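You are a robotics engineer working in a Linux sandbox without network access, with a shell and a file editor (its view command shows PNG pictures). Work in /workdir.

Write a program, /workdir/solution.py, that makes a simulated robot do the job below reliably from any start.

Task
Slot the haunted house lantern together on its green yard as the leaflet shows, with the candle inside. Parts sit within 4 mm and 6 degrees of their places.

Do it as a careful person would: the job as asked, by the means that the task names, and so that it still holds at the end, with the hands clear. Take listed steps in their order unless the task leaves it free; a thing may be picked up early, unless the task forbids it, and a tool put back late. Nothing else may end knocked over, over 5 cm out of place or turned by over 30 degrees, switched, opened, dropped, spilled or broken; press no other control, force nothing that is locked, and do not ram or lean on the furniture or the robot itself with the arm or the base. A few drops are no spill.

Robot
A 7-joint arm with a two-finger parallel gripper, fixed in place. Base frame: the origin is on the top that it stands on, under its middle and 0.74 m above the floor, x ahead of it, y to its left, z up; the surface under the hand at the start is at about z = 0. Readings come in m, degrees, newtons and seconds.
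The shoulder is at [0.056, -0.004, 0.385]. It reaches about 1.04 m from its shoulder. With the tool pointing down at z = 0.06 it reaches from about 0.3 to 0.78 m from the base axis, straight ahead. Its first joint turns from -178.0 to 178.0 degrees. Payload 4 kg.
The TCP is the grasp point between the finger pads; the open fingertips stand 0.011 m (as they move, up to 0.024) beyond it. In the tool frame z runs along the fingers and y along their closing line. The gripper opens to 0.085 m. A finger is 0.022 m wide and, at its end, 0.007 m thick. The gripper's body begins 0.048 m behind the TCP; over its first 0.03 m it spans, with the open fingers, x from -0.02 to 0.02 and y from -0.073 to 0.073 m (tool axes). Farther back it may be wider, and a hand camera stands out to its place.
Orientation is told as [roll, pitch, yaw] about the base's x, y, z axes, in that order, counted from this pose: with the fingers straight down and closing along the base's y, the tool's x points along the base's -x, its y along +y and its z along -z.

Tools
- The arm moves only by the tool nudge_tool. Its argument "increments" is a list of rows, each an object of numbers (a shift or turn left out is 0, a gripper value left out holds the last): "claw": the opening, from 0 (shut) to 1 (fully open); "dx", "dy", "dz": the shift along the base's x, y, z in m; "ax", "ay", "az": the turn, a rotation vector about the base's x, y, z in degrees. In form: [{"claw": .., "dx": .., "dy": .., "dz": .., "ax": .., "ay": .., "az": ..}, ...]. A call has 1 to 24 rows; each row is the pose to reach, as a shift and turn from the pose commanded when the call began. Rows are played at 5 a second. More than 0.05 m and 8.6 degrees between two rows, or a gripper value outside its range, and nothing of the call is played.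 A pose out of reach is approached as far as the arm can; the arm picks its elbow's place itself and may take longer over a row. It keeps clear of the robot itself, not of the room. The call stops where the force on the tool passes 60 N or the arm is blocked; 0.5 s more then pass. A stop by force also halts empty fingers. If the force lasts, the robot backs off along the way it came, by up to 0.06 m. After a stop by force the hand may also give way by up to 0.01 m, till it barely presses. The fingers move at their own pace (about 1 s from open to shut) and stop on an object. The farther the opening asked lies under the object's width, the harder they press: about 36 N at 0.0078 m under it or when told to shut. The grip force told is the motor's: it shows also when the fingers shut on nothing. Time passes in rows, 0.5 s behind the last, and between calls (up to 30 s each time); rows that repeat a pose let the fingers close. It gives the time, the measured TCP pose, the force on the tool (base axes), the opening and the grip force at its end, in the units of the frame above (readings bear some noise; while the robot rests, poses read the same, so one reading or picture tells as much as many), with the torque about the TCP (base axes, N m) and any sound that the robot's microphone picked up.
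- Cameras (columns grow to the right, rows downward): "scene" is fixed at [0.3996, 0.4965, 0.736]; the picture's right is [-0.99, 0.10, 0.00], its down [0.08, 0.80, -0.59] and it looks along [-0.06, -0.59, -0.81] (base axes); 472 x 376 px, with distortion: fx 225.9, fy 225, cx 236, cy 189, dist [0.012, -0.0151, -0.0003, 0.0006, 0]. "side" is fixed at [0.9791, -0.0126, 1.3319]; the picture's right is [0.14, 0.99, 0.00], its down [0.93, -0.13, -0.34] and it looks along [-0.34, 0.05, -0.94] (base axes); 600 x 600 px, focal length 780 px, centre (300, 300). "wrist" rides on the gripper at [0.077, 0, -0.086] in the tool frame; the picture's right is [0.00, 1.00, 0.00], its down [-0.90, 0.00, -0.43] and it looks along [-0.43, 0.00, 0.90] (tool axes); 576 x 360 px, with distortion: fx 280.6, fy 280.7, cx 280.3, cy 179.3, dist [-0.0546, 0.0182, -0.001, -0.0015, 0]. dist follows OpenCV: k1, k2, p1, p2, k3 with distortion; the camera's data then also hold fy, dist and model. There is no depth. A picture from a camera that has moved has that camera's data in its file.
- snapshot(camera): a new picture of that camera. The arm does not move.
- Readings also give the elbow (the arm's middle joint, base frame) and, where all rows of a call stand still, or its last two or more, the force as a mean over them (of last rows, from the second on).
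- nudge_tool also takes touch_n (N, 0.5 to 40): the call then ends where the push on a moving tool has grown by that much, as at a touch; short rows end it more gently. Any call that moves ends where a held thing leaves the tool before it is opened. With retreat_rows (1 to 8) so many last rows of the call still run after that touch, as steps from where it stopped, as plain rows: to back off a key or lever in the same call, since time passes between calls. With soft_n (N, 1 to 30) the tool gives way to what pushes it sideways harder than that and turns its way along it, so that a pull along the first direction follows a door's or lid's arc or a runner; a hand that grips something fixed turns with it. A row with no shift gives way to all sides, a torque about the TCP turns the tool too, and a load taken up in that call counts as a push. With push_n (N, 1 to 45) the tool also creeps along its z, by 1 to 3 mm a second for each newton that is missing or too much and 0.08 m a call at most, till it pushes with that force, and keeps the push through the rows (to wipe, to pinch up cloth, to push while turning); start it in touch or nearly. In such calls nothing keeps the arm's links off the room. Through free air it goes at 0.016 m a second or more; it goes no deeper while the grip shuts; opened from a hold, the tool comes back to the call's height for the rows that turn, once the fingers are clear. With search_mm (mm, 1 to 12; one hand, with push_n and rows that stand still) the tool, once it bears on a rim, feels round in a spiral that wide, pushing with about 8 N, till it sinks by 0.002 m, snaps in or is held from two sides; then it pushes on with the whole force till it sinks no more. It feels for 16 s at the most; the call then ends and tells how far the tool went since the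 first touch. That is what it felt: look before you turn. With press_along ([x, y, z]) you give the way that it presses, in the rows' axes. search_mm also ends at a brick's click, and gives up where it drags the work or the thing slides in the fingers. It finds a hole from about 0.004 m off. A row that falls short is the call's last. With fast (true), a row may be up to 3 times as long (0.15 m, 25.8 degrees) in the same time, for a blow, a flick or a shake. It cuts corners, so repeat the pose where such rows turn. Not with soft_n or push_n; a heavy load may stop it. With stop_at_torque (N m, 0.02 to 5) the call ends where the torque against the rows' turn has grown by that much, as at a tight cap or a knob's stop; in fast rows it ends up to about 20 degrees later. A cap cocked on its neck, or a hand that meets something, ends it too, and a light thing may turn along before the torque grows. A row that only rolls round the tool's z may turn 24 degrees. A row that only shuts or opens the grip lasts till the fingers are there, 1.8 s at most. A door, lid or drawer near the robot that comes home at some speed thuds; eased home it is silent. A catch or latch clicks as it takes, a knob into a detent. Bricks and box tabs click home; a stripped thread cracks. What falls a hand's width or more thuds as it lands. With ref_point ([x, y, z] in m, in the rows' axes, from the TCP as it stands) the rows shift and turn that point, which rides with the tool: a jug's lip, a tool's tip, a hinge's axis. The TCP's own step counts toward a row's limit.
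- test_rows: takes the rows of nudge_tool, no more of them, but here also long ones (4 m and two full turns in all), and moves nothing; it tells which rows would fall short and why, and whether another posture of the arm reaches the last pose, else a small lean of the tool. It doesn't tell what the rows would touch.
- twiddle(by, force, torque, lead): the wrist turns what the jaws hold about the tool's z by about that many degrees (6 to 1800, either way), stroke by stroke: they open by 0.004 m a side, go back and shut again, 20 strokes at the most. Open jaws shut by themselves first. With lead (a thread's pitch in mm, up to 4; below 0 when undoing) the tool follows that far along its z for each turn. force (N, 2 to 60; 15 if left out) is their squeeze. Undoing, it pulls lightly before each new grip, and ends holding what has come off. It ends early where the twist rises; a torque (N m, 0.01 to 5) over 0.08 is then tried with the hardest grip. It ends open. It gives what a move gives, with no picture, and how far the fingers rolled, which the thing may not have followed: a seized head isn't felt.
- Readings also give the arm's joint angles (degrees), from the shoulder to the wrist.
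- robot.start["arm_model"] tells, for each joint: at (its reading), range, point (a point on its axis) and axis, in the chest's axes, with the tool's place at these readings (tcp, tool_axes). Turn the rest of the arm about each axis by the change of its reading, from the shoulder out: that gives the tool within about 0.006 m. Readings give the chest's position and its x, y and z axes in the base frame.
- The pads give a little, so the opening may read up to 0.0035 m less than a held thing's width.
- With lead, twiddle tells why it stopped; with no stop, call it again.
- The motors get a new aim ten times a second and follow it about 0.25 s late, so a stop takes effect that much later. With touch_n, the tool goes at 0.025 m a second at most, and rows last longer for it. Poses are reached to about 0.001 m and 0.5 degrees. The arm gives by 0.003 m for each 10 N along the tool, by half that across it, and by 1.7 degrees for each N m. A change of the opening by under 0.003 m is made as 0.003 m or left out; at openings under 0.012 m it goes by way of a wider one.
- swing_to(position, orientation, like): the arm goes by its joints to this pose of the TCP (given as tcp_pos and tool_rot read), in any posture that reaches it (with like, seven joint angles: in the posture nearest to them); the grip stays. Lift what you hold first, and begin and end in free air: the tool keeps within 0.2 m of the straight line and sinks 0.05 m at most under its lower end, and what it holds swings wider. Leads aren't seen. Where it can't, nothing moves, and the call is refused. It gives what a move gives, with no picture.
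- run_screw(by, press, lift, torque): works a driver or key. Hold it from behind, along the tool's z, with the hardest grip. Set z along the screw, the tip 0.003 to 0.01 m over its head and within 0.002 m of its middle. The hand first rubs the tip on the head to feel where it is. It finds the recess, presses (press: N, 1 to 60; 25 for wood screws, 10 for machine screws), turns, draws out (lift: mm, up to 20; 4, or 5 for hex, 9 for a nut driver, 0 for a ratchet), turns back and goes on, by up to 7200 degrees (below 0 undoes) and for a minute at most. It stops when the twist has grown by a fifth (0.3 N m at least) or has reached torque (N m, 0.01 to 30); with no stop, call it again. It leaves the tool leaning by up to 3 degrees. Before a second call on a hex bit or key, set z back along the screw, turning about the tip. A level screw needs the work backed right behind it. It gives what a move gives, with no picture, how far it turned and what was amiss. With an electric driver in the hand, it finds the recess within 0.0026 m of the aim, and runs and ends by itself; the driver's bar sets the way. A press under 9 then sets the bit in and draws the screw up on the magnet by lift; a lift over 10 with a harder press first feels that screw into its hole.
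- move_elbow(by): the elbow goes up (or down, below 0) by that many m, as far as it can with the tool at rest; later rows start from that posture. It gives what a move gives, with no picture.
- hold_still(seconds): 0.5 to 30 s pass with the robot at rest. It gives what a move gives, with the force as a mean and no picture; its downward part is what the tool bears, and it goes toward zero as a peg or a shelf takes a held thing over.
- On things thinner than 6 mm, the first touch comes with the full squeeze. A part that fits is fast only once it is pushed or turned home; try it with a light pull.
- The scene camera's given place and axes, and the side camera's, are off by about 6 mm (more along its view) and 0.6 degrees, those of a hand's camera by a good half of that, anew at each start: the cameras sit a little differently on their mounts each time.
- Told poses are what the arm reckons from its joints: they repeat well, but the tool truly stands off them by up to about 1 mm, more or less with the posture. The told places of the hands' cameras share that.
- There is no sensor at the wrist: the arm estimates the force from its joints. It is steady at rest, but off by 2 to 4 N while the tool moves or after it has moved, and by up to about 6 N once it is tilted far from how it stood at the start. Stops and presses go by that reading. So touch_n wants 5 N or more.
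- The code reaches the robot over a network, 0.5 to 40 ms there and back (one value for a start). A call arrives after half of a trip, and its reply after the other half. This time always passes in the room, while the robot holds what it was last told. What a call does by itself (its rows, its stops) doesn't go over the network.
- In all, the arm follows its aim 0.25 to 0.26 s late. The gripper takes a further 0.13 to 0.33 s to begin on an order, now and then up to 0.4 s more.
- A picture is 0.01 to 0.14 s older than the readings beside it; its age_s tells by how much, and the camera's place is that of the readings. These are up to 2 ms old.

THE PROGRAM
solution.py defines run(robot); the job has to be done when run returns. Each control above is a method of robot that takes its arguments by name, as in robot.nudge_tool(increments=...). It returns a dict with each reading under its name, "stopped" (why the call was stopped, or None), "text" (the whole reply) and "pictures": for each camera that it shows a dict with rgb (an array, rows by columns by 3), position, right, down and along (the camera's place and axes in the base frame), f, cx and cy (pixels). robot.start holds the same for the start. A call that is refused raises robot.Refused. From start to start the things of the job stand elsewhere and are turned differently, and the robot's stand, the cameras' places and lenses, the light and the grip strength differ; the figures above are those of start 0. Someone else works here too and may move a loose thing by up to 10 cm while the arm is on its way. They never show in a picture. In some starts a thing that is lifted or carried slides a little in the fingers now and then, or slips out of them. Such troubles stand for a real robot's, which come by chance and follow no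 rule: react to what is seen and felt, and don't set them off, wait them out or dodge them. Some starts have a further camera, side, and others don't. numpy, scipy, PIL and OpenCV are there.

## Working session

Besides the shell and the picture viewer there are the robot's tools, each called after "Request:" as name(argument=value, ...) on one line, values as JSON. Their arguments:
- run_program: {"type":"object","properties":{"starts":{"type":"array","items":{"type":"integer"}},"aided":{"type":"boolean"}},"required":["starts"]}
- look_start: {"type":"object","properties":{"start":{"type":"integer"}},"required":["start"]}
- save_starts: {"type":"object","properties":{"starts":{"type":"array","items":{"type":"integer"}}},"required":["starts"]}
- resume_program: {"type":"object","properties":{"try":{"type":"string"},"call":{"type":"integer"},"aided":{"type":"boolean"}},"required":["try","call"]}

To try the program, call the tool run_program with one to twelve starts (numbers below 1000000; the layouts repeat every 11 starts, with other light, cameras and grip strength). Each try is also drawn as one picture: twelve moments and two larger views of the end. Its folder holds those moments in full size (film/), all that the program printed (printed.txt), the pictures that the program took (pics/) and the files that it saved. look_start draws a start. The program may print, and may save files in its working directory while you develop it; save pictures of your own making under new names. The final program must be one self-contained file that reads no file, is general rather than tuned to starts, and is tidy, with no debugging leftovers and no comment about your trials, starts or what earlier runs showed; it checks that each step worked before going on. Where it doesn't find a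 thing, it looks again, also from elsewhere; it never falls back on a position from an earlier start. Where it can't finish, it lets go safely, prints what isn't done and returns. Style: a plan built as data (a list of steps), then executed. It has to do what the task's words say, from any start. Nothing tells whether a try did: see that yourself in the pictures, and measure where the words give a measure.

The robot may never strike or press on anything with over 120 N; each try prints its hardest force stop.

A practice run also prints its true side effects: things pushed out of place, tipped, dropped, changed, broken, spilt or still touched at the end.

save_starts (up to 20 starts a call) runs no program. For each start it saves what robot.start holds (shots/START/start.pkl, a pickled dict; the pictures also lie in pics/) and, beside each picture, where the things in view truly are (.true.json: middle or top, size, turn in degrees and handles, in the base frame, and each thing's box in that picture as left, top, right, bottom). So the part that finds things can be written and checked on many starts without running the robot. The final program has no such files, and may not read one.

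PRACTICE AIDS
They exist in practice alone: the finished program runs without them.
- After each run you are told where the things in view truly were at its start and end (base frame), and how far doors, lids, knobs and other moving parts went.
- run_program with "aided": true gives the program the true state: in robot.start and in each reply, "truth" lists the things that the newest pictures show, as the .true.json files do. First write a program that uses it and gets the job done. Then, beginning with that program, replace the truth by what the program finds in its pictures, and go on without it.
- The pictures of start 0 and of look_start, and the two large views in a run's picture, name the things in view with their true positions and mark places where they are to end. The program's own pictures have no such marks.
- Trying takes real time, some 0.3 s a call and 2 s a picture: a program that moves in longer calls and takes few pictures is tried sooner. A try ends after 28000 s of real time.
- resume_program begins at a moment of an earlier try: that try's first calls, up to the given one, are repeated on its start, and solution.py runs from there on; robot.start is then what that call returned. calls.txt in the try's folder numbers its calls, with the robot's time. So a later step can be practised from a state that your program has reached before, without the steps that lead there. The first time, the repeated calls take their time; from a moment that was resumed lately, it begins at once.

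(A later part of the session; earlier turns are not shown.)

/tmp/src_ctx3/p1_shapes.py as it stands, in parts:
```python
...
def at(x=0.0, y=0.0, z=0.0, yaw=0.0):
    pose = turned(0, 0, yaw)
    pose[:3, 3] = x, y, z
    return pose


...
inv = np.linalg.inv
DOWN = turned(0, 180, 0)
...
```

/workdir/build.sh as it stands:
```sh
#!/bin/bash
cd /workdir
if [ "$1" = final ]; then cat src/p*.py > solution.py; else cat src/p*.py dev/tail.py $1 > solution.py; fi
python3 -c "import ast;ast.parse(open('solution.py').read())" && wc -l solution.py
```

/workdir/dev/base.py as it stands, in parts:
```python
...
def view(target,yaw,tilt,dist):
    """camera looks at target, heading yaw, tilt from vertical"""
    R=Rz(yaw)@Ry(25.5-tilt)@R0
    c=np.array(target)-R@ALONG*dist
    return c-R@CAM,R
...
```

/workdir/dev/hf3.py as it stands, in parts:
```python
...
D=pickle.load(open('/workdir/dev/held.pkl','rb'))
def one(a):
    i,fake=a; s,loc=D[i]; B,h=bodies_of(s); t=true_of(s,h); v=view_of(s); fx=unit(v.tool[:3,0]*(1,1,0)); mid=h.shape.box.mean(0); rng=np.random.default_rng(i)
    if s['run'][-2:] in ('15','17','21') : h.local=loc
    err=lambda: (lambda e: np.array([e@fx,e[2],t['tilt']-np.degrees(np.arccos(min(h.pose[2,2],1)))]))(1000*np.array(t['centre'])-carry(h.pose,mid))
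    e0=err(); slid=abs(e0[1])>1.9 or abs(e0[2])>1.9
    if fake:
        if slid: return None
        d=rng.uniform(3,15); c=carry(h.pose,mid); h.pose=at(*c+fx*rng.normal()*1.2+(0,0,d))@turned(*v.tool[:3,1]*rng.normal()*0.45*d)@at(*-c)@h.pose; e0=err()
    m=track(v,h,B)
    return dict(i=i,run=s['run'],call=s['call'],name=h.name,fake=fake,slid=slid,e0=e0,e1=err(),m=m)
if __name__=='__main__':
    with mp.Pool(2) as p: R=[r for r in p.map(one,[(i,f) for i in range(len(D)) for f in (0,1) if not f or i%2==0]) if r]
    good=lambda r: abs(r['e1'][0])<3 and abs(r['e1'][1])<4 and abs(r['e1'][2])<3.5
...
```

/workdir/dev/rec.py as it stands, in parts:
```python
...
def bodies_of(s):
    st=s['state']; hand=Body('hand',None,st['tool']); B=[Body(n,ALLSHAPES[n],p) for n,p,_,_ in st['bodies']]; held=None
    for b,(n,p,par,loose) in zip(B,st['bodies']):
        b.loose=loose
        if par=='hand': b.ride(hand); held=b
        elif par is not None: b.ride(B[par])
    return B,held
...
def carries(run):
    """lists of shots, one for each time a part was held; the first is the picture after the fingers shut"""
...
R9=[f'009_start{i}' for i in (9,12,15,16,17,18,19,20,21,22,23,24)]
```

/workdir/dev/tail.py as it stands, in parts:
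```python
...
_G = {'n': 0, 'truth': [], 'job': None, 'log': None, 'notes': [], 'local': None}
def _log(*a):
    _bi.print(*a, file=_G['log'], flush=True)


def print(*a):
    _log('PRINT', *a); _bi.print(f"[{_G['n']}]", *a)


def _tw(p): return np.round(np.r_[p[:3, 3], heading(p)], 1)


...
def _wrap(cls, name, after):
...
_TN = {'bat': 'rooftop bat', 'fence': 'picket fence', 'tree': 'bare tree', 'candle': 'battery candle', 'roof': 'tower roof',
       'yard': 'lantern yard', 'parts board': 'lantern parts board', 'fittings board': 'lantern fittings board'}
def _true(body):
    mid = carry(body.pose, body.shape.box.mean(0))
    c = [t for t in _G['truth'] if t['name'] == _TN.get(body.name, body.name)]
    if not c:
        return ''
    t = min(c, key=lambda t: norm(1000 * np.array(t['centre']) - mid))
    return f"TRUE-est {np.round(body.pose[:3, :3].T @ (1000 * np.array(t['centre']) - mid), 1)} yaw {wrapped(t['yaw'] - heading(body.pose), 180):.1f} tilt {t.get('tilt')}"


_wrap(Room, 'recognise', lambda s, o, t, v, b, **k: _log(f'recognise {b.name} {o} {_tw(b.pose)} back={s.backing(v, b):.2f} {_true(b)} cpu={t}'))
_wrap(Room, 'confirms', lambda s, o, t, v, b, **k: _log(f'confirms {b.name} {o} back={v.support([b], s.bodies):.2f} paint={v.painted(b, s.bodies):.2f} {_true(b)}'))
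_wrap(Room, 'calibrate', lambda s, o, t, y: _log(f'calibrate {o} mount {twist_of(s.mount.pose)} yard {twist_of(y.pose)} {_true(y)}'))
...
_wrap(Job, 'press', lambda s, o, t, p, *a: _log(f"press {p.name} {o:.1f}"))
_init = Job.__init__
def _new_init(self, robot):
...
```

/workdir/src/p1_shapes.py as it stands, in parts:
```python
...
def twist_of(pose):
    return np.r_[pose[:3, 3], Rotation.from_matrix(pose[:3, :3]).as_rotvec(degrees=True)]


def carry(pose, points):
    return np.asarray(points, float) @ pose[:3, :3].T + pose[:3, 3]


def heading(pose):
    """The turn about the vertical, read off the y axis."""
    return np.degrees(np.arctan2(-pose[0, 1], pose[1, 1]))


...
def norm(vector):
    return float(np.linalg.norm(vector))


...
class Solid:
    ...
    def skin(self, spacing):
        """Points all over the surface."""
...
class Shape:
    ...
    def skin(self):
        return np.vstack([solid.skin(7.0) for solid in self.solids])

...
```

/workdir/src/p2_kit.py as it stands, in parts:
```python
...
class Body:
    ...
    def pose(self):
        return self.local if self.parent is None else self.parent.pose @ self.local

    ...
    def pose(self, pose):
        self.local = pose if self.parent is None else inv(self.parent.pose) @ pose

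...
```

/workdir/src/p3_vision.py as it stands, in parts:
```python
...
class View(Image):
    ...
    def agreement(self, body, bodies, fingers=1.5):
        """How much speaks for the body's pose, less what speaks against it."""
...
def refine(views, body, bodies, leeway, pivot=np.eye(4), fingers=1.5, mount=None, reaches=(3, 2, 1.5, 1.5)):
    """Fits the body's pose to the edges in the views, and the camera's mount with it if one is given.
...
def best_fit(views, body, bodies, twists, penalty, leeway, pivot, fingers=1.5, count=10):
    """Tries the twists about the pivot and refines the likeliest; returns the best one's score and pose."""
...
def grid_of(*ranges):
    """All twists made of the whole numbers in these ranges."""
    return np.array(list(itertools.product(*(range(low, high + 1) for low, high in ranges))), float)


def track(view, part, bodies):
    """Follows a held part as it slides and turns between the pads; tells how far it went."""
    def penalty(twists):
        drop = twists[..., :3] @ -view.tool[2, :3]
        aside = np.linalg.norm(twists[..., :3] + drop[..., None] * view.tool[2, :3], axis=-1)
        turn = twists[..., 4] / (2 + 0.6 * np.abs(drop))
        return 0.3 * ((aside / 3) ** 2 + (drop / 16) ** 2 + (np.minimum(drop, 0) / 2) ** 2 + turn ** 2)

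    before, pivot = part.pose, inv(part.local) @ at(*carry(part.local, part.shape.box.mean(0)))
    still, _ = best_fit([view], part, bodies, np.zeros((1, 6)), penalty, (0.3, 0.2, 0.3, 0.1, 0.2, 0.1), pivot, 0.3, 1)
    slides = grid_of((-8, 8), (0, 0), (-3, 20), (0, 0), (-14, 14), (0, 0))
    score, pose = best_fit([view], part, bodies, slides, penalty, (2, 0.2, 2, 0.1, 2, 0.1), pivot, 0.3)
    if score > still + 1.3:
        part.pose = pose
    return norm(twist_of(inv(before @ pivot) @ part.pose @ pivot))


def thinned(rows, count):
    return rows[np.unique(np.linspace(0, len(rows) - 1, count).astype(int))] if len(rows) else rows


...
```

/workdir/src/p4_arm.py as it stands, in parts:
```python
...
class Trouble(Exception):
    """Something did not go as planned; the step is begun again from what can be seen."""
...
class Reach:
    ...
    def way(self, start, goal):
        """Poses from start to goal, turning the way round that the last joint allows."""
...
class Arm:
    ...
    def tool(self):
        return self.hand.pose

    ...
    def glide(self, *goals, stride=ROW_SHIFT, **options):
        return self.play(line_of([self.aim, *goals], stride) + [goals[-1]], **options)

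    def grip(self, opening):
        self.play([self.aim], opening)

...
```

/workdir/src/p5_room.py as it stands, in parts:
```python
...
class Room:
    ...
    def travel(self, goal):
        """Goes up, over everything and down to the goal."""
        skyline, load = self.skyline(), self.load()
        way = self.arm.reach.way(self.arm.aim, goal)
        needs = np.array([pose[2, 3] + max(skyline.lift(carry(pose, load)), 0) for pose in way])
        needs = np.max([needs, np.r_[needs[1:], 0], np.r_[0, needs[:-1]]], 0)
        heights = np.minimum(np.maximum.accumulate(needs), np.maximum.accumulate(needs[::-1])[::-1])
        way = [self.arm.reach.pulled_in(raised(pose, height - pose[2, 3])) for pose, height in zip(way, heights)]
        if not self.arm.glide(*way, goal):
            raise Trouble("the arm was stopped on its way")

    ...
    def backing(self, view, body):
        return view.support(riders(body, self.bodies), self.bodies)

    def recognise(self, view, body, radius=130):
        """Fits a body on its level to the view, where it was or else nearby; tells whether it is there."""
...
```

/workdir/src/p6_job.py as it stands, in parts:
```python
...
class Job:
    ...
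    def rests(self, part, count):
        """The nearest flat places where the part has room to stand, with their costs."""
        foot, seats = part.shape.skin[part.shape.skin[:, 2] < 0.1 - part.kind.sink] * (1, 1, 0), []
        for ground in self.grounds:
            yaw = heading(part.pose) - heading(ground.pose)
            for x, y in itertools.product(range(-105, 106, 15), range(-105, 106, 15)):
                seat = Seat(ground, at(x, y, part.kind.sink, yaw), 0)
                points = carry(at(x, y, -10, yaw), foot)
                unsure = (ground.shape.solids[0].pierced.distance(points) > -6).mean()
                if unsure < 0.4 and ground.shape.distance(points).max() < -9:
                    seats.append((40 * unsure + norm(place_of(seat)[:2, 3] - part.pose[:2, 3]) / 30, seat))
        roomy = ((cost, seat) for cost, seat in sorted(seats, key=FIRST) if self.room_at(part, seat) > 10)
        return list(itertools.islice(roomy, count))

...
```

```bash
cd /workdir/dev; export OMP_NUM_THREADS=1; python3 - <<'E'
exec(open('/workdir/dev/rec.py').read())
L={}
for run in R9:
    n=int(run.split('start')[1])%11; st=carries(run)[0][0]['state']
    L[n]={b[0]:b[1] for b in st['bodies'] if b[2] is None}
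T={}
for l in open('/workdir/runs/008_start14/printed.txt' if not os.path.exists('/workdir/runs/008_start14/log.txt') else '/workdir/runs/008_start14/log.txt'):
    m=re.match(r'recognise (yard|parts board|fittings board) True \[(.*?)\]',l)
    if m: T[m[1]]=at(*map(float,m[2].split()))
L[3]=T
pickle.dump(L,open('layouts.pkl','wb'))
for n in sorted(L): print(n,{k:np.r_[p[:2,3],heading(p)].round() for k,p in L[n].items()})
E
sed -i "s/^T={b.name.*/T=pickle.load(open('\/workdir\/dev\/layouts.pkl','rb'))[n%11]/" fake.py
(for n in 0 1 2 3 4; do python3 fake.py $n; done; python3 fake.py 0 s) > /tmp/f1.txt 2>&1 & (for n in 5 7 8 9 10; do python3 fake.py $n; done;  python3 fake.py 4 s) > /tmp/f0.txt 2>&1; wait; cat /tmp/f1.txt /tmp/f0.txt | sed 's/ [0-9.]*s;/;/g'
```

```text
0 {'yard': array([488.,  66.,  46.]), 'parts board': array([ 298., -143.,   44.]), 'fittings board': array([688., 251.,  45.])}
1 {'yard': array([523.,  14.,  45.]), 'parts board': array([ 344., -181.,   48.]), 'fittings board': array([711., 207.,  39.])}
2 {'yard': array([410., 330.,  90.]), 'parts board': array([429.,  62.,  89.]), 'fittings board': array([406., 601.,  83.])}
3 {'yard': array([476., -33.,  50.]), 'parts board': array([ 276., -214.,   44.]), 'fittings board': array([689., 173.,  48.])}
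4 {'yard': array([362., 313.,  86.]), 'parts board': array([394.,  47.,  91.]), 'fittings board': array([414., 606.,  91.])}
5 {'yard': array([523.,  15.,  45.]), 'parts board': array([ 340., -192.,   43.]), 'fittings board': array([718., 203.,  50.])}
6 {'yard': array([526.,  34.,  52.]), 'parts board': array([ 333., -161.,   46.]), 'fittings board': array([723., 217.,  45.])}
7 {'yard': array([494.,  14.,  49.]), 'parts board': array([ 328., -197.,   46.]), 'fittings board': array([725., 213.,  48.])}
8 {'yard': array([513.,  34.,  56.]), 'parts board': array([ 318., -184.,   41.]), 'fittings board': array([723., 215.,  45.])}
9 {'yard': array([527.,  37.,  44.]), 'parts board': array([ 337., -184.,   48.]), 'fittings board': array([723., 216.,  45.])}
10 {'yard': array([441.,  19.,  44.]), 'parts board': array([ 297., -230.,   49.]), 'fittings board': array([708., 186.,  57.])}
survey 33; candle lean 0 turn 0; round- lean 20 turn 0; narrow lean 40 turn -90; narrow lean 9 turn 89; door w lean 0 turn 0; roof lean 0 turn 0; bat lean 0 turn 0; tree lean 29 turn 180; graves lean 9 turn 0; graves lean 9 turn 0; fence lean 0 turn 0; fence lean 20 turn 0; 
sim 423 cpu 19
survey 32; candle lean 0 turn 0; round- lean 9 turn 0; narrow lean 30 turn 89; narrow lean 9 turn 89; door w lean 0 turn 0; roof lean 0 turn 0; bat lean 0 turn 0; tree lean 29 turn 180; graves lean 9 turn 0; graves lean 9 turn 0; fence lean 0 turn 0; fence lean 0 turn 0; 
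sim 426 cpu 16
survey 33; candle lean 0 turn 0; round- lean 0 turn 0; narrow lean 0 turn 89; narrow lean 9 turn 89; door w lean 0 turn 0; roof lean 0 turn 0; bat lean 0 turn 0; tree lean 29 turn 180; graves lean 9 turn 0; graves lean 20 turn 0; fence lean 0 turn 0; fence lean 0 turn 0; 
sim 423 cpu 21
survey 32; candle lean 0 turn 0; round- lean 20 turn 0; narrow lean 30 turn 89; narrow lean 0 turn 89; door w lean 0 turn 0; roof lean 0 turn 0; bat lean 0 turn 0; tree lean 9 turn 180; graves lean 9 turn 0; graves lean 9 turn 0; fence lean 0 turn 0; fence lean 0 turn 0; 
sim 424 cpu 16
survey 34; candle lean 0 turn 0; round- lean 9 turn 0; narrow lean 20 turn 89; narrow lean 9 turn 89; door w lean 0 turn 0; roof lean 0 turn 0; bat lean 0 turn 0; tree lean 9 turn 180; graves lean 9 turn 0; graves lean 20 turn 0; fence lean 0 turn 0; fence lean 0 turn 0; 
sim 420 cpu 15
survey 33; candle lean 0 turn 0; candle held [ 60. -15.  -0.]; round- lean 20 turn 0; round- held [75. 75. -0.]; narrow lean 40 turn -90; narrow held [-60.  30. -90.]; narrow lean 9 turn 89; narrow held [60. 30. 90.]; door w lean 0 turn 0; door w held [-45. -45.   0.]; roof lean 0 turn 0; roof held [-60.  45.   1.]; bat lean 0 turn 0; bat held [ 90. -15.   0.]; tree lean 29 turn 180; tree held [105.  15. 180.]; graves lean 9 turn 0; graves held [-90.  30.  -0.]; graves lean 9 turn 0; graves held [-90. -30.   0.]; fence lean 0 turn 0; fence held [-90. -60.   0.]; fence lean 20 turn 0; fence held [ 75. -60.   0.]; 
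sim 612 cpu 27
survey 32; candle lean 0 turn 0; round- lean 0 turn 0; narrow lean 20 turn 89; narrow lean 9 turn 89; door w lean 0 turn 0; roof lean 0 turn 0; bat lean 0 turn 0; tree lean 9 turn 180; graves lean 9 turn 0; graves lean 20 turn 0; fence lean 0 turn 0; fence lean 0 turn 0; 
sim 428 cpu 18
survey 33; candle lean 0 turn 0; round- lean 9 turn 0; narrow lean 30 turn 89; narrow lean 9 turn 89; door w lean 0 turn 0; roof lean 0 turn 0; bat lean 0 turn 0; tree lean 9 turn 180; graves lean 9 turn 0; graves lean 20 turn 0; fence lean 0 turn 0; fence lean 0 turn 0; 
sim 423 cpu 18
survey 34; candle lean 0 turn 0; round- lean 9 turn 0; narrow lean 30 turn -90; narrow lean 9 turn 89; door w lean 0 turn 0; roof lean 0 turn 0; bat lean 0 turn 0; tree lean 9 turn 180; graves lean 9 turn 0; graves lean 20 turn 0; fence lean 0 turn 0; fence lean 0 turn 0; 
sim 418 cpu 19
survey 33; candle lean 0 turn 0; round- lean 9 turn 0; narrow lean 29 turn 89; narrow lean 9 turn 89; door w lean 0 turn 0; roof lean 0 turn 0; bat lean 0 turn 0; tree lean 9 turn 180; graves lean 9 turn 0; graves lean 20 turn 0; fence lean 0 turn 0; fence lean 0 turn 0; 
sim 413 cpu 17
survey 33; candle lean 0 turn 0; round- lean 20 turn 0; narrow lean 9 turn 89; narrow lean 0 turn 89; door w lean 0 turn 0; roof lean 0 turn 0; bat lean 0 turn 0; tree lean 9 turn 180; graves lean 0 turn 0; graves lean 9 turn 0; fence lean 0 turn 0; fence lean 0 turn 0; 
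sim 416 cpu 15
survey 34; candle lean 0 turn 0; candle held [ 60. -15.   0.]; round- lean 9 turn 0; round- held [75. 75.  0.]; narrow lean 20 turn 89; narrow held [-60.  30.  90.]; narrow lean 9 turn 89; narrow held [60. 30. 90.]; door w lean 0 turn 0; door w held [-45. -45.   0.]; roof lean 0 turn 0; roof held [-60.  75.  -4.]; bat lean 0 turn 0; bat held [ 90. -15.   0.]; tree lean 9 turn 180; tree held [ 105.   60. -180.]; graves lean 9 turn 0; graves held [-90.  30.   0.]; graves lean 20 turn 0; graves held [-90.   0.   0.]; fence lean 0 turn 0; fence held [-90. -60.   0.]; fence lean 0 turn 0; fence held [ 90. -60.   0.]; 
sim 605 cpu 25
```

```bash
cd /workdir && python3 - <<'E'
p='src/p6_job.py'; s=open(p).read()
s=s.replace('''        foot, seats = part.shape.skin[part.shape.skin[:, 2] < 0.1 - part.kind.sink] * (1, 1, 0), []
''','''        foot, seats = part.shape.skin[part.shape.skin[:, 2] < 0.1 - part.kind.sink] * (1, 1, 0), []
        foot = np.vstack([foot + (x, 0, 0) for x in (-8, 8)])
''')
open(p,'w').write(s)
p='src/p5_room.py'; s=open(p).read()
s=s.replace('''        if not self.arm.glide(*way, goal):
            raise Trouble("the arm was stopped on its way")''','''        low = way[-1][2, 3] > goal[2, 3] + 15
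        if not self.arm.glide(*way, *[goal] * (not low)) or low and not self.arm.glide(goal, stride=5, touch_n=12):
            raise Trouble("the arm was stopped on its way")''')
open(p,'w').write(s)
p='dev/tail.py'; s=open(p).read()
a=s.index("_wrap(Room, 'confirms'"); b=s.index("_init = Job.__init__")
s=s[:a]+'''_wrap(Room, 'measure', lambda s, o, t, b: _log(f'measure {b.name} {o} {twist_of(b.local)} back={s.backing(_G["view"], b):.2f} {_true(b)}'))
_wrap(Room, 'look', lambda s, o, t: _G.update(view=o))
_wrap(Room, 'find', lambda s, o, t, b: _log(f'find {b.name} {twist_of(b.pose)} {_true(b)} cpu={t}'))
_wrap(Room, 'calibrate', lambda s, o, t, y: _log(f'calibrate {o} mount {twist_of(s.mount.pose)} yard {twist_of(y.pose)} {_true(y)}'))
_wrap(Job, 'choose', lambda s, o, t, p, st: _log(f'== {p.name} {"held" if s.room.held else "grip"} {twist_of(o[0].pose @ DOWN).round()} w={o[0].width} seat {o[1].base.name} {_tw(o[1].local)} final={o[1].final} cpu={t}'))
_wrap(Job, 'sight', lambda s, o, t, p: _log(f"sight {p.name} {o} back={s.room.backing(_G['view'], p):.2f} {_true(p)}"))
_wrap(Job, 'sight_held', lambda s, v, t, p, st: _log(f"held {p.name} {'SLID' if p.slid else ''} {twist_of(p.local @ p.grip.pose).round(1)} {_true(p)}"))
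_wrap(Job, 'settle', lambda s, v, t, p: _log(f"settled {p.name} {twist_of(p.local @ p.grip.pose).round(1)}"))
_wrap(Job, 'press', lambda s, o, t, p, *a: _log(f"press {p.name} {o:.1f}"))
_wrap(Job, 'sits', lambda s, o, t, p, *a: _log(f"sits {p.name} {o}"))
_wrap(Job, 'review', lambda s, o, t: _log(f"review {o}"))
'''+s[b:]
s=s.replace("for t in _G['truth'] if t['name'] == _TN.get(body.name, body.name)]","for t in _G['truth'] if t['name'] == _TN.get(body.name, body.name)]")
s=s.replace("tilt {t.get('tilt')}\"","tilt {t.get('tilt')}/{np.degrees(np.arccos(np.clip(body.pose[2, 2], -1, 1))):.0f}\"")
open(p,'w').write(s)
E
./build.sh; cat > dev/sh.sh <<'E'
sh() { awk -v a=$2 -v b=$3 'match($0,/^  \[[0-9]+\]/){n=substr($0,4,RLENGTH-4)+0} n>=a&&n<=b' $(ls -d /workdir/runs/*_start$1 | tail -1)/log.txt | grep -v "snapshot\|^recognise.*True" | sed 's/ q=\[[^]]*\]//;s/stopped in row/row/;s/: the force on the tool changed by as much as was asked.*/ touch/;s/cpu.*//;s/  */ /g' | cut -c1-${4:-170}; }
E
```

```text
1571 solution.py
```

Request:
run_program(starts=[15,17,19,21,23,25], aided=true)

```text
start 15: the program ran to its end; ended at 584 s after 270 calls; force stops 0; side effects: none; picture: runs/010_start15/film.png
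truly, at the start (base frame, m): lantern yard middle [0.362, 0.313, 0.011], turned 86.0 degrees; round-window wall middle [0.296, 0.1, 0.055], turned 91.0 degrees; narrow wall middle [0.299, -0.015, 0.055], turned 91.0 degrees; narrow wall middle [0.383, 0.666, 0.055], turned 91.0 degrees; door wall middle [0.36, 0.101, 0.055], turned 91.0 degrees; rooftop bat middle [0.424, 0.102, 0.035], turned 91.0 degrees; bare tree middle [0.317, 0.665, 0.069], turned 91.0 degrees; gravestone middle [0.448, 0.666, 0.036], turned 91.0 degrees; gravestone middle [0.427, -0.013, 0.036], turned 91.0 degrees; picket fence middle [0.363, -0.014, 0.034], turned 91.0 degrees; picket fence middle [0.488, 0.104, 0.034], turned 91.0 degrees; battery candle middle [0.49, 0.552, 0.05], turned 91.0 degrees; tower roof middle [0.355, 0.555, 0.06], turned 91.0 degrees; lantern leaflet middle [0.09, 0.364, 0.133], turned 96.0 degrees; lantern fittings board middle [0.415, 0.606, 0.01], turned 91.0 degrees
truly, at the end (base frame, m): lantern yard middle [0.362, 0.313, 0.011], turned 86.0 degrees; round-window wall middle [0.291, 0.318, 0.057], turned 86.0 degrees; narrow wall middle [0.324, 0.271, 0.057], turned 176.0 degrees; narrow wall middle [0.33, 0.361, 0.057], turned 176.0 degrees; door wall middle [0.363, 0.313, 0.057], turned 86.0 degrees; rooftop bat middle [0.327, 0.317, 0.194], turned 86.0 degrees; bare tree middle [0.328, 0.408, 0.071], turned -94.0 degrees; gravestone middle [0.371, 0.225, 0.038], turned 86.0 degrees; gravestone middle [0.306, 0.223, 0.038], turned 86.0 degrees; picket fence middle [0.444, 0.378, 0.036], turned 86.0 degrees; picket fence middle [0.435, 0.238, 0.036], turned 86.0 degrees; battery candle middle [0.327, 0.316, 0.036], turned 86.0 degrees; tower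 roof middle [0.327, 0.316, 0.139], turned 87.0 degrees; lantern leaflet middle [0.09, 0.364, 0.133], turned 96.0 degrees; lantern fittings board middle [0.415, 0.606, 0.01], turned 91.0 degrees; lantern parts board middle [0.394, 0.047, 0.01], turned 91.0 degrees
[270] The lantern is built.

start 17: the program ran to its end; ended at 620 s after 288 calls; force stops 0; side effects: none; picture: runs/010_start17/film.png
truly, at the start (base frame, m): lantern yard middle [0.526, 0.034, 0.011], turned 51.0 degrees; round-window wall middle [0.302, -0.056, 0.055], turned 46.0 degrees; narrow wall middle [0.222, -0.139, 0.055], turned 46.0 degrees; narrow wall middle [0.745, 0.279, 0.055], turned 45.0 degrees; door wall middle [0.348, -0.1, 0.055], turned 46.0 degrees; rooftop bat middle [0.394, -0.144, 0.035], turned 46.0 degrees; bare tree middle [0.698, 0.326, 0.069], turned 45.0 degrees; gravestone middle [0.79, 0.233, 0.036], turned 45.0 degrees; gravestone middle [0.315, -0.227, 0.036], turned 46.0 degrees; picket fence middle [0.268, -0.183, 0.034], turned 46.0 degrees; picket fence middle [0.44, -0.188, 0.034], turned 46.0 degrees; battery candle middle [0.737, 0.124, 0.05], turned 45.0 degrees; tower roof middle [0.646, 0.223, 0.06], turned 45.0 degrees; lantern leaflet middle [0.278, 0.234, 0.133], turned 43.0 degrees; lantern parts board middle [0.334, -0.162, 0.01], turned 46.0 degrees
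truly, at the end (base frame, m): lantern yard middle [0.526, 0.034, 0.011], turned 51.0 degrees; round-window wall middle [0.471, 0.078, 0.057], turned 51.0 degrees; narrow wall middle [0.471, 0.02, 0.057], turned -39.0 degrees; narrow wall middle [0.527, 0.091, 0.057], turned 141.0 degrees; door wall middle [0.527, 0.033, 0.057], turned 51.0 degrees; rooftop bat middle [0.499, 0.056, 0.194], turned 52.0 degrees; bare tree middle [0.553, 0.13, 0.071], turned -129.0 degrees; gravestone middle [0.784, 0.241, 0.036], turned 51.0 degrees; gravestone middle [0.429, -0.009, 0.038], turned 52.0 degrees; picket fence middle [0.268, -0.183, 0.034], turned 46.0 degrees; picket fence middle [0.44, -0.188, 0.034], turned 46.0 degrees; battery candle middle [0.499, 0.056, 0.036], turned 51.0 degrees; tower roof middle [0.499, 0.056, 0.139], turned 52.0 degrees; lantern fittings board middle [0.719, 0.219, 0.01], turned 48.0 degrees
[221] Step 9, gravestone: the gravestone is not to be seen.
[237] Step 9, gravestone: the part is not in the fingers.
[246] Step 9, gravestone: the gravestone is not to be seen.
[262] Step 9, gravestone: the part is not in the fingers.
[271] Step 9, gravestone: the gravestone is not to be seen.
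[286] Step 9, gravestone: the part is not in the fingers.
[288] Stopped: the gravestone could not be put in its place. Not in place: gravestone (step 9), fence (step 10), fence (step 10).

start 19: the program ran to its end; ended at 587 s after 276 calls; force stops 0; side effects: none; picture: runs/010_start19/film.png
truly, at the start (base frame, m): lantern yard middle [0.513, 0.036, 0.011], turned 56.0 degrees; round-window wall middle [0.298, -0.075, 0.055], turned 41.0 degrees; narrow wall middle [0.211, -0.15, 0.055], turned 41.0 degrees; narrow wall middle [0.745, 0.279, 0.055], turned 45.0 degrees; door wall middle [0.34, -0.123, 0.055], turned 41.0 degrees; rooftop bat middle [0.382, -0.171, 0.035], turned 41.0 degrees; bare tree middle [0.698, 0.326, 0.069], turned 45.0 degrees; gravestone middle [0.79, 0.233, 0.036], turned 45.0 degrees; gravestone middle [0.296, -0.247, 0.036], turned 41.0 degrees; picket fence middle [0.254, -0.198, 0.034], turned 41.0 degrees; picket fence middle [0.424, -0.219, 0.034], turned 41.0 degrees; battery candle middle [0.737, 0.124, 0.05], turned 45.0 degrees; tower roof middle [0.646, 0.223, 0.06], turned 45.0 degrees; lantern leaflet middle [0.322, 0.285, 0.133], turned 58.0 degrees; lantern fittings board middle [0.724, 0.216, 0.01], turned 45.0 degrees
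truly, at the end (base frame, m): lantern yard middle [0.513, 0.036, 0.011], turned 56.0 degrees; round-window wall middle [0.454, 0.075, 0.057], turned 56.0 degrees; narrow wall middle [0.459, 0.017, 0.057], turned -34.0 degrees; narrow wall middle [0.509, 0.093, 0.057], turned 146.0 degrees; door wall middle [0.514, 0.035, 0.057], turned 56.0 degrees; rooftop bat middle [0.485, 0.055, 0.194], turned 57.0 degrees; bare tree middle [0.531, 0.134, 0.071], turned -124.0 degrees; gravestone middle [0.477, -0.046, 0.038], turned 57.0 degrees; gravestone middle [0.42, -0.014, 0.038], turned 56.0 degrees; picket fence middle [0.618, 0.051, 0.036], turned 56.0 degrees; picket fence middle [0.54, -0.066, 0.036], turned 56.0 degrees; battery candle middle [0.485, 0.055, 0.036], turned 56.0 degrees; tower roof middle [0.485, 0.054, 0.139], turned 57.0 degrees; lantern fittings board middle [0.724, 0.216, 0.01], turned 45.0 degrees; lantern leaflet middle [0.322, 0.285, 0.133], turned 58.0 degrees; lantern parts board middle [0.321, -0.183, 0.01], turned 41.0 degrees
[276] The lantern is built.

start 21: the program ran to its end; ended at 572 s after 274 calls; force stops 0; side effects: none; picture: runs/010_start21/film.png
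truly, at the start (base frame, m): lantern yard middle [0.441, 0.019, 0.011], turned 44.0 degrees; round-window wall middle [0.261, -0.126, 0.055], turned 49.0 degrees; narrow wall middle [0.185, -0.212, 0.055], turned 49.0 degrees; narrow wall middle [0.716, 0.252, 0.055], turned 57.0 degrees; door wall middle [0.309, -0.168, 0.055], turned 49.0 degrees; rooftop bat middle [0.357, -0.21, 0.035], turned 49.0 degrees; bare tree middle [0.661, 0.288, 0.069], turned 57.0 degrees; gravestone middle [0.771, 0.217, 0.036], turned 57.0 degrees; gravestone middle [0.281, -0.297, 0.036], turned 49.0 degrees; picket fence middle [0.233, -0.254, 0.034], turned 49.0 degrees; picket fence middle [0.405, -0.252, 0.034], turned 49.0 degrees; battery candle middle [0.742, 0.098, 0.05], turned 57.0 degrees; tower roof middle [0.631, 0.176, 0.06], turned 57.0 degrees; lantern parts board middle [0.298, -0.23, 0.01], turned 49.0 degrees
truly, at the end (base frame, m): lantern yard middle [0.441, 0.019, 0.011], turned 44.0 degrees; round-window wall middle [0.392, 0.07, 0.057], turned 44.0 degrees; narrow wall middle [0.384, 0.013, 0.057], turned 134.0 degrees; narrow wall middle [0.449, 0.075, 0.057], turned 134.0 degrees; door wall middle [0.442, 0.018, 0.057], turned 44.0 degrees; rooftop bat middle [0.417, 0.044, 0.194], turned 44.0 degrees; bare tree middle [0.479, 0.111, 0.071], turned -136.0 degrees; gravestone middle [0.388, -0.053, 0.038], turned 44.0 degrees; gravestone middle [0.339, -0.01, 0.038], turned 44.0 degrees; picket fence middle [0.545, 0.011, 0.036], turned 44.0 degrees; picket fence middle [0.444, -0.086, 0.036], turned 44.0 degrees; battery candle middle [0.417, 0.044, 0.036], turned 54.0 degrees; tower roof middle [0.417, 0.044, 0.139], turned 44.0 degrees; lantern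 leaflet middle [0.283, 0.251, 0.133], turned 33.0 degrees; lantern parts board middle [0.298, -0.231, 0.01], turned 49.0 degrees
[274] The lantern is built.

start 23: the program ran to its end; ended at 518 s after 248 calls; force stops 0; side effects: none; picture: runs/010_start23/film.png
truly, at the start (base frame, m): lantern yard middle [0.523, 0.014, 0.011], turned 45.0 degrees; round-window wall middle [0.309, -0.076, 0.055], turned 48.0 degrees; narrow wall middle [0.232, -0.162, 0.055], turned 48.0 degrees; narrow wall middle [0.738, 0.269, 0.055], turned 39.0 degrees; door wall middle [0.356, -0.119, 0.055], turned 48.0 degrees; rooftop bat middle [0.404, -0.161, 0.035], turned 48.0 degrees; bare tree middle [0.696, 0.32, 0.069], turned 39.0 degrees; gravestone middle [0.779, 0.218, 0.036], turned 39.0 degrees; gravestone middle [0.327, -0.247, 0.036], turned 48.0 degrees; picket fence middle [0.28, -0.204, 0.034], turned 48.0 degrees; picket fence middle [0.452, -0.204, 0.034], turned 48.0 degrees; battery candle middle [0.716, 0.114, 0.05], turned 39.0 degrees; tower roof middle [0.634, 0.222, 0.06], turned 39.0 degrees; lantern parts board middle [0.344, -0.181, 0.01], turned 48.0 degrees; lantern fittings board middle [0.711, 0.207, 0.01], turned 39.0 degrees; lantern leaflet middle [0.289, 0.238, 0.133], turned 35.0 degrees
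truly, at the end (base frame, m): lantern yard middle [0.523, 0.014, 0.011], turned 45.0 degrees; round-window wall middle [0.473, 0.064, 0.057], turned 45.0 degrees; narrow wall middle [0.467, 0.007, 0.057], turned 135.0 degrees; narrow wall middle [0.53, 0.071, 0.057], turned 135.0 degrees; door wall middle [0.524, 0.013, 0.057], turned 45.0 degrees; rooftop bat middle [0.499, 0.039, 0.194], turned 45.0 degrees; bare tree middle [0.639, 0.087, 0.044], turned -135.0 degrees; gravestone middle [0.779, 0.218, 0.036], turned 39.0 degrees; gravestone middle [0.327, -0.247, 0.036], turned 48.0 degrees; picket fence middle [0.28, -0.204, 0.034], turned 48.0 degrees; picket fence middle [0.452, -0.204, 0.034], turned 48.0 degrees; battery candle middle [0.498, 0.039, 0.036], turned 45.0 degrees; tower roof middle [0.499, 0.039, 0.139], turned 46.0 degrees; lantern fittings board middle [0.711, 0.207, 0.01], turned 39.0 degrees
[194] Step 8, tree: the part is not in the fingers.
[203] Step 8, tree: the tree is not to be seen.
[220] Step 8, tree: the part is not in the fingers.
[229] Step 8, tree: the tree is not to be seen.
[238] Step 8, tree: the tree is not to be seen.
[247] Step 8, tree: the tree is not to be seen.
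[248] Stopped: the tree could not be put in its place. Not in place: tree (step 8), gravestone (step 9), gravestone (step 9), fence (step 10), fence (step 10).

start 25: the program ran to its end; ended at 607 s after 281 calls; force stops 0; side effects: none; picture: runs/010_start25/film.png
truly, at the start (base frame, m): lantern yard middle [0.476, -0.033, 0.011], turned 50.0 degrees; round-window wall middle [0.247, -0.106, 0.055], turned 44.0 degrees; narrow wall middle [0.165, -0.186, 0.055], turned 44.0 degrees; narrow wall middle [0.705, 0.237, 0.055], turned 48.0 degrees; door wall middle [0.292, -0.152, 0.055], turned 44.0 degrees; rooftop bat middle [0.337, -0.197, 0.035], turned 44.0 degrees; bare tree middle [0.656, 0.281, 0.069], turned 48.0 degrees; gravestone middle [0.754, 0.194, 0.036], turned 48.0 degrees; gravestone middle [0.254, -0.278, 0.036], turned 44.0 degrees; picket fence middle [0.21, -0.232, 0.034], turned 44.0 degrees; picket fence middle [0.381, -0.243, 0.034], turned 44.0 degrees; battery candle middle [0.707, 0.082, 0.05], turned 48.0 degrees; tower roof middle [0.609, 0.175, 0.06], turned 48.0 degrees; lantern parts board middle [0.276, -0.213, 0.01], turned 44.0 degrees
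truly, at the end (base frame, m): lantern yard middle [0.476, -0.033, 0.011], turned 50.0 degrees; round-window wall middle [0.422, 0.013, 0.057], turned 49.0 degrees; narrow wall middle [0.42, -0.045, 0.057], turned 140.0 degrees; narrow wall middle [0.478, 0.024, 0.057], turned 139.0 degrees; door wall middle [0.477, -0.034, 0.057], turned 50.0 degrees; rooftop bat middle [0.449, -0.011, 0.194], turned 50.0 degrees; bare tree middle [0.505, 0.063, 0.071], turned -130.0 degrees; gravestone middle [0.43, -0.11, 0.038], turned 50.0 degrees; gravestone middle [0.377, -0.072, 0.038], turned 50.0 degrees; picket fence middle [0.581, -0.03, 0.036], turned 50.0 degrees; picket fence middle [0.49, -0.136, 0.036], turned 49.0 degrees; battery candle middle [0.449, -0.01, 0.036], turned 50.0 degrees; tower roof middle [0.449, -0.011, 0.139], turned 50.0 degrees; lantern parts board middle [0.276, -0.213, 0.01], turned 44.0 degrees; lantern leaflet middle [0.276, 0.244, 0.133], turned 36.0 degrees
[281] The lantern is built.
```

```bash
cd /workdir && source dev/sh.sh; sh 17 200 226; echo ------; sh 23 172 196; echo; grep -h "SLID\|settled\|PRINT\|False" runs/010_start{15,19,21,25}/log.txt | cut -c1-150
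```

```text
held gravestone [ 0.3 -0. -0.2 -0. 0.1 -0. ] TRUE-est [ 0.2 -1.1 -0.1] yaw -0.2 tilt 0/0
 [201] nudge 20 {'touch_n': 7.0} t=432 p=[427.2 -8.4 106.2] r=[0.0, -9.9, 51.1] F=[-0.8, -1.1, 0.9] w=5.9 
 [202] nudge 7 {'touch_n': 7.0} t=434 p=[427.7 -8.4 82.9] r=[0.0, -9.9, 51.1] F=[-0.3, 0.1, 0.9] w=5.9 
held gravestone [ 0.3 -0. -0.2 -0. 0.1 -0. ] TRUE-est [0.1 0. 0.3] yaw -0.1 tilt 0/0
 [204] nudge 5 {'touch_n': 7.0} t=438 p=[427.7 -8.5 74.4] r=[-0.1, -9.9, 51.1] F=[-0.3, -0.6, 1.4] w=5.9 
 [205] nudge 20 {'touch_n': 7.0} t=442 p=[428.1 -8.8 56.3] r=[-0.1, -9.9, 51.1] F=[-0.8, -0.1, 1.8] w=5.9 STOP row 19 touch
 [206] nudge 11 {'touch_n': 7.0} t=443 p=[428.1 -8.4 56.5] r=[-0.1, -9.9, 51.2] F=[-0.1, 0.7, 1.0] w=5.9 STOP row 4 touch
press gravestone 0.2
 [207] nudge 1 t=444 p=[427.9 -9. 56.4] r=[0.0, -10.1, 51.6] F=[-0.1, -0.1, -0.6] w=20.0 
 [208] nudge 6 t=446 p=[421.4 -17.1 116. ] r=[0.0, -10.1, 51.6] F=[0.7, -0.2, 0.5] w=20.0 
 [209] nudge 14 t=450 p=[433.6 -26.9 163.3] r=[0.3, -20.3, 111.7] F=[-0.3, 1.0, 0.9] w=20.0 
measure gravestone True [-93.95 50.23 -1.07 0.3 -0.32 0.7 ] back=0.79 TRUE-est [-0.3 -1.9 2. ] yaw 0.2 tilt 0/0
sits gravestone True
== gravestone grip [ -2. 0. 35. -31. 0. 177.] w=6.0 seat yard [-88. -15. 0. -0.] final=True 
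 [211] nudge 1 t=452 p=[433.4 -27.3 162.9] r=[0.3, -20.3, 111.6] F=[0.2, 0.8, 1.0] w=34.0 
 [212] nudge 20 t=457 p=[675.9 148.2 129. ] r=[-0.2, 8.5, -167.2] F=[-0.9, -0.4, 0.3] w=34.0 
 [213] nudge 8 t=459 p=[773.4 217.4 112. ] r=[0.1, 20.0, -135.0] F=[-0.7, -0.3, 0.7] w=34.0 
sight gravestone False back=0.22 TRUE-est [ 0.1 -1.4 0.6] yaw -0.0 tilt 0/0
 [215] nudge 8 t=462 p=[764.2 207.6 279. ] r=[0.0, 9.9, -135.0] F=[-0.5, -0.7, 0.7] w=34.0 
recognise gravestone False [789.9 233.9 35. -0. ] back=0.10 TRUE-est [ 1.1 -0.9 -14.5] yaw 45.0 tilt 0/0 
 [217] nudge 3 t=464 p=[764.3 207.4 279. ] r=[0.0, 9.9, -135.0] F=[-0.6, -0.3, 0.4] w=34.0 
recognise gravestone False [789.9 233.9 35. -0. ] back=0.10 TRUE-est [ 1.1 -0.9 -14.5] yaw 45.0 tilt 0/0 
 [219] nudge 20 t=470 p=[721.7 194.6 278.2] r=[0.0, -2.6, 112.5] F=[-1.4, -0.2, 0.2] w=34.0 
 [220] nudge 13 t=473 p=[758.5 203.7 278.7] r=[-0.2, -10.2, 44.9] F=[-0.9, -0.4, 0.6] w=34.0 
recognise gravestone False [789.9 233.9 35. -0. ] back=0.25 TRUE-est [ 1.1 -0.9 -14.5] yaw 45.0 tilt 0/0 
find raises the gravestone is not to be seen
PRINT Step 9, gravestone: the gravestone is not to be seen.
 [222] nudge 5 {'touch_n': 15} t=476 p=[757.7 203.6 317.9] r=[-0.1, -10.1, 45.0] F=[0.1, -0.8, -0.4] w=34.0 
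 [223] nudge 2 t=477 p=[757.7 203.5 317.8] r=[-0.1, -10.1, 45.0] F=[0.1, -0.8, -0.4] w=34.0 
 [224] nudge 9 {'touch_n': 12} t=479 p=[758. 203.7 278. ] r=[-0.1, -10.1, 45.0] F=[-0.8, 0.1, 0.5] w=34.0 
recognise gravestone False [789.9 233.9 35. -0. ] back=0.26 TRUE-est [ 1.1 -0.9 -14.5] yaw 45.0 tilt 0/0 
 [226] nudge 20 t=485 p=[743. 234.9 278.9] r=[-0.1, 8.2, 153.4] F=[-1.6, 0.3, 0.3] w=34.0 
------
 [172] nudge 5 t=352 p=[608.6 56.1 236.1] r=[0.0, 26.5, 45.2] F=[1.6, -1.7, -2.6] w=6.0 
 [173] nudge 15 {'touch_n': 12} t=356 p=[608.5 56.3 170.6] r=[0.1, 26.6, 45.2] F=[1.7, -3.8, -1.8] w=6.0 
held tree SLID [-2.1 0.2 0.5 0. 3.8 0. ] TRUE-est [-1.2 0.8 1.8] yaw -0.2 tilt 4/0
 [175] nudge 10 {'touch_n': 7.0} t=360 p=[607.8 57.1 138.8] r=[0.1, 26.6, 45.2] F=[-0.4, -2.7, -0.2] w=6.0 
 [176] nudge 3 {'touch_n': 7.0} t=361 p=[608.1 57.2 135.9] r=[0.4, 26.1, 45.4] F=[-1.3, -4.3, -1.2] w=6.0 
 [177] nudge 18 {'touch_n': 7.0} t=364 p=[608.4 57.1 126.4] r=[0.4, 26.2, 45.4] F=[-0.7, -2.2, 0.2] w=6.0 STOP row 12 touch
 [178] nudge 11 {'touch_n': 7.0} t=365 p=[608.4 57.5 126.4] r=[0.0, 26.3, 45.2] F=[-0.9, -2.7, 0.9] w=6.0 STOP row 5 touch
press tree -0.6
 [179] nudge 1 t=366 p=[608.2 56.8 126.3] r=[0.0, 26.3, 45.2] F=[-0.7, -1.8, 0.4] w=14.0 
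 [180] nudge 2 {'touch_n': 9} t=367 p=[609. 57.4 125.6] r=[-0.2, 30.0, 45.1] F=[-0.7, -2.4, -1.5] w=14.0 
 [181] nudge 1 t=369 p=[609. 57.4 125.5] r=[-0.2, 30.0, 45.1] F=[-0.7, -2.7, -1.7] w=6.0 
 [183] nudge 4 t=370 p=[608.3 57.4 141. ] r=[-0.2, 30.0, 45.1] F=[0.2, -3.2, -4.0] w=6.0 
settled tree [-5.5 0.2 -3.3 0.1 -0. -0. ]
 [184] nudge 8 t=373 p=[555.9 103.9 263.2] r=[-0.2, 30.0, 45.1] F=[0.6, -3.0, -1.9] w=6.0 
held tree SLID [-10.6 0.7 2.5 -0.1 1.7 -0. ] TRUE-est [ 6.7 0.6 -8. ] yaw 0.8 tilt 19/2
== tree held [ 6. 1. 96. 44. 0. -175.] w=6.0 seat yard [ 90. -30. 15. -179.9] final=False 
 [186] nudge 5 t=377 p=[604.1 50.8 241.3] r=[-0.1, 28.1, 45.2] F=[-2.5, -3.5, -0.8] w=6.0 
 [187] nudge 15 {'touch_n': 12} t=380 p=[603.9 51.7 175.9] r=[0.0, 28.1, 45.2] F=[0.2, -1.5, 0.4] w=6.0 
held tree SLID [-10.6 0.7 2.5 -0.1 1.7 -0. ] TRUE-est [ 6.9 0.6 -8.7] yaw 0.8 tilt 18/0
 [189] nudge 10 {'touch_n': 7.0} t=385 p=[603.8 51.4 144.9] r=[0.0, 28.1, 45.2] F=[-0.2, -2.4, 1.1] w=6.0 
 [190] nudge 4 {'touch_n': 7.0} t=386 p=[604.4 52.1 141.8] r=[0.0, 28.1, 45.2] F=[-0.1, -3.0, 0.8] w=6.0 
 [191] nudge 18 {'touch_n': 7.0} t=388 p=[605.7 52.3 141.1] r=[0.0, 28.1, 45.2] F=[-0.6, -2.3, -0.6] w=6.0 STOP row 6 touch
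press tree 8.2
 [192] nudge 1 t=389 p=[604.5 51.7 141.1] r=[0.0, 28.1, 45.2] F=[0.0, -1.3, -1.2] w=14.0 
 [193] nudge 7 {'touch_n': 9} t=391 p=[608.5 57.8 125.7] r=[0.1, 30.1, 45.2] F=[0.1, -3.3, -1.5] w=14.0 
 [194] nudge 1 t=392 p=[608.5 57.8 125.7] r=[0.1, 30.1, 45.2] F=[0.1, -3.3, -1.4] w=0.0 
settle raises the part is not in the fingers
PRINT Step 8, tree: the part is not in the fingers.
 [195] nudge 1 t=393 p=[608.5 57.8 125.6] r=[0.1, 30.1, 45.2] F=[0.1, -3.2, -1.5] w=34.1 
 [196] nudge 5 {'touch_n': 15} t=396 p=[609. 57.6 165.7] r=[0.0, 30.0, 45.2] F=[0.8, -2.6, -3.3] w=34.1 

held bat SLID [ 0.9  0.1  4.8 -0.1 -3.8 -0. ] TRUE-est [ 1.   0.5 -2.2] yaw -0.0 tilt 0/4
== bat held [ -1.   0.  40.  -6.  -0. 180.] w=6.0 seat yard [ 90.  -30.   15.   -0.2] final=False cpu=1.0
held bat SLID [ 0.9  0.1  4.8 -0.1 -3.8 -0. ] TRUE-est [ 1.1  0.  -1.4] yaw -0.0 tilt 4/0
settled bat [ 3.9  0.  -0.2 -0.  -0.2 -0. ]
PRINT The lantern is built.
held roof SLID [ 1.8  0.1  4.8  0.1 -0.5 -0.3] TRUE-est [1.8 0.5 0.6] yaw 0.7 tilt 1/1
== roof held [ -2.   0.  69.  -1.   0. 180.] w=28 seat fittings board [-45.   60.    8.   11.4] final=False cpu=0.2
held roof SLID [ 1.8  0.1  4.8  0.1 -0.5 -0.3] TRUE-est [0.9 0.6 0.3] yaw 0.7 tilt 0/0
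settled roof [ 0.4  0.1 -0.  -0.1  0.  -0.1]
PRINT The lantern is built.
held door wall SLID [-0.2  0.4  8.7  0.1 -0.7  0.1] TRUE-est [0.6 0.6 2.6] yaw 0.3 tilt 1/1
== door wall held [   0.    0.   84.    1.   -0. -180.] w=6.0 seat yard [ 60. -30.  15.  -0.] final=False cpu=0.1
held door wall SLID [-0.2  0.4  8.7  0.1 -0.7  0.1] TRUE-est [ 0.3 -0.1  2.9] yaw 0.4 tilt 0/0
settled door wall [-0.3  0.6 -0.3  0.2 -0.1  0. ]
PRINT The lantern is built.
PRINT The lantern is built.
```

```bash
cd /workdir && python3 - <<'E'
p='src/p3_vision.py'; s=open(p).read()
a=s.index('def track('); b=s.index('def thinned(')
s=s[:a]+'''def track(view, part, bodies, felt=False):
    """Follows a held part as it sinks and turns between the pads; tells whether it has done so.

    It lies at least part.sunk lower than as it was taken, and just that much if this has just been felt.
    """
    def penalty(twists):
        drop = twists[..., :3] @ down
        aside, more = np.linalg.norm(twists[..., :3] - drop[..., None] * down, axis=-1), drop - part.sunk
        return 0.3 * ((aside / (1.5 + 0.15 * np.abs(drop))) ** 2 + (twists[..., 4] / (0.6 + 0.6 * np.abs(drop))) ** 2
                      + (more / np.where((more < 0) | felt, 0.7, 16)) ** 2)

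    down, before = -view.tool[2, :3], part.local
    pivot = inv(part.taken) @ at(*carry(part.taken, part.shape.box.mean(0)))
    refine([view], part, bodies, (0.3, 0.2, 0.3, 0.1, 0.2, 0.1), pivot, 0.3, reaches=(2.5, 1.5))
    still = view.agreement(part, bodies, 0.3) - penalty(twist_of(inv(part.taken @ pivot) @ part.local @ pivot))
    slides = grid_of((-20, 20), (0, 0), (-3, 35), (0, 0), (-15, 15), (0, 0))
    slides = slides[penalty(slides) < 3]
    part.local = part.taken
    score, part.pose = best_fit([view], part, bodies, slides, penalty,
                                (2, 0.2, 0.5 if felt else 2, 0.1, 2, 0.1), pivot, 0.3)
    moved = felt or (score > still + 1.3 and norm(twist_of(inv(before @ pivot) @ part.local @ pivot)) > 2)
    if not moved:
        part.local = before
    return moved


'''+s[b:]
open(p,'w').write(s)
p='dev/hf3.py'; s=open(p).read()
s=s.replace("    m=track(v,h,B)\n","""    h.taken=h.local; h.sunk=0; m=3*track(v,h,B); e1=err()
    if (fake or slid) and h.name in('tree','bat'):
        h.sunk=-e0[1]; track(v,h,B,True); e=1000*np.array(t['centre'])-carry(h.pose,mid); print('felt',s['run'][9:],s['call'],h.name,e0.round(1),e1.round(1),err().round(1))
""").replace("e1=err(),m=m","e1=e1,m=m").replace("if not f or i%2==0","if not f or i%2==0 or bodies_of(D[i][0])[1].name in('tree','bat')")
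open(p,'w').write(s)
E
export OMP_NUM_THREADS=1 OPENBLAS_NUM_THREADS=1; time python3 dev/hf3.py
```

```text
198 169 false 0 small 0 false&bad 0 | good 127 bad 36 missed 6
S 9 39 candle  [-0.1  3.7 -0.1] [-0.4 37.6 -0.5]
S 9 41 candle  [ 0.5  3.9 -0.1] [  2.6  32.7 -16.3]
S 9 72 narrow wall fake [  0.3 -14.5 -10.6] [-1.4  2.8 -4.1]
S 12 40 candle  [ 0.9  3.5 -0.3] [  1.4  29.4 -18.9]
S 12 42 candle  [ 1.1  3.6 -0.2] [ 4.8  2.4 -0.4]
S 12 110 door wall  [-0.2 -3.6  0.8] [-0.2 -3.6  0.8]
S 15 141 bat  [-0.7 -7.1 -0.1] [-0.1  4.7 -2.7]
S 16 39 candle  [ 0.8  3.9 -0.2] [ 4.6  3.  -0.2]
S 16 41 candle  [ 1.1  4.6 -0.2] [ 5.   3.7 -0.2]
S 16 140 bat fake [  0.8 -12.  -14.8] [ 0.2  5.  -4.5]
S 16 193 gravestone fake [ -0.5 -14.6  -7.7] [ 0.9 -2.7 -7.1]
S 16 210 fence fake [  0.4 -12.  -12.8] [ 1.  -3.8 -6. ]
S 18 42 candle  [0.3 4.  0. ] [  1.5  31.9 -19. ]
S 18 44 candle  [0.5 3.5 0. ] [ 1.  36.5 -8.1]
S 18 197 gravestone fake [ -1.1 -14.4  -0.7] [ 0.1  4.4 -0.1]
S 19 39 candle  [ 1.4  3.6 -0.3] [  1.5  29.5 -19.1]
S 19 41 candle  [ 1.5  3.4 -0.2] [  1.8  30.5 -17.9]
S 19 146 bat fake [  2.2 -13.4  -3.8] [ 2.6 -0.3 -3.5]
S 19 165 tree fake [ 2.2 -7.5 -1. ] [ 4.3  6.  -0.9]
S 19 180 gravestone  [-1.5 -2.1 -0.1] [-1.5 -2.1 -0.1]
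S 19 244 fence  [ 1.9 -8.4 -0.1] [ 1.9 -8.4 -0.1]
S 19 246 fence  [ 1.4 -8.2 -0.1] [ 1.4 -8.2 -0.1]
S 20 41 candle  [ 1.6  3.7 -0.1] [  2.5  32.1 -17.7]
S 20 89 narrow wall fake [ 0.4 -9.9 -1. ] [-0.3  5.9 -2. ]
S 20 194 gravestone fake [ -0.3 -11.5  -6.7] [ 1.4 -3.8 -8.1]
S 21 45 candle  [ 0.7  2.8 -0.3] [ 4.6  2.9 -0.2]
S 22 39 candle  [ 0.7  4.2 -0.2] [ 4.6  3.1 -0.3]
S 22 41 candle  [ 1.1  4.3 -0.2] [ 4.6  2.8 -0.3]
S 23 41 candle  [ 0.7  4.3 -0.1] [ 0.7  4.3 -0.1]
S 23 43 candle  [ 1.   4.3 -0.1] [ 1.   4.3 -0.1]
S 23 128 narrow wall fake [  2.  -14.3  -9. ] [ 0.5  5.9 -0.8]
S 23 197 tree fake [ -2.6 -14.2  -8.1] [-4.4  3.7 -7.7]
S 24 46 candle  [ 0.8  4.  -0.3] [ 4.7  3.8 -0.5]
S 24 48 candle  [ 0.7  4.5 -0.3] [ 4.7  4.3 -0.8]
S 24 62 round-window wall fake [ -1.2 -11.2  -0.2] [ 1.4  6.8 -0.8]
S 24 96 narrow wall fake [ -0.8 -10.6  -3.9] [-0.1  4.4 -0.6]
S 24 113 door wall fake [ -0.7 -13.1  -3.1] [ 1.1  4.7 -0.6]
S 24 146 bat fake [ 2.4 -7.8 -3.7] [ 0.3  6.1 -4.8]
S 24 148 bat fake [ 2.6 -3.6 -2.6] [ 0.4  5.7 -4.8]
S 24 163 tree fake [ -0.3 -10.5  -5.2] [-1.4  1.  -3.8]
S 24 166 tree fake [-2.  -5.8 -2.9] [-1.   4.5 -0.4]
S 24 200 gravestone fake [ 0.2 -3.8 -3.1] [ 2.1  5.5 -4. ]
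real	8m54.760s
user	12m16.793s
sys	0m40.874s
```

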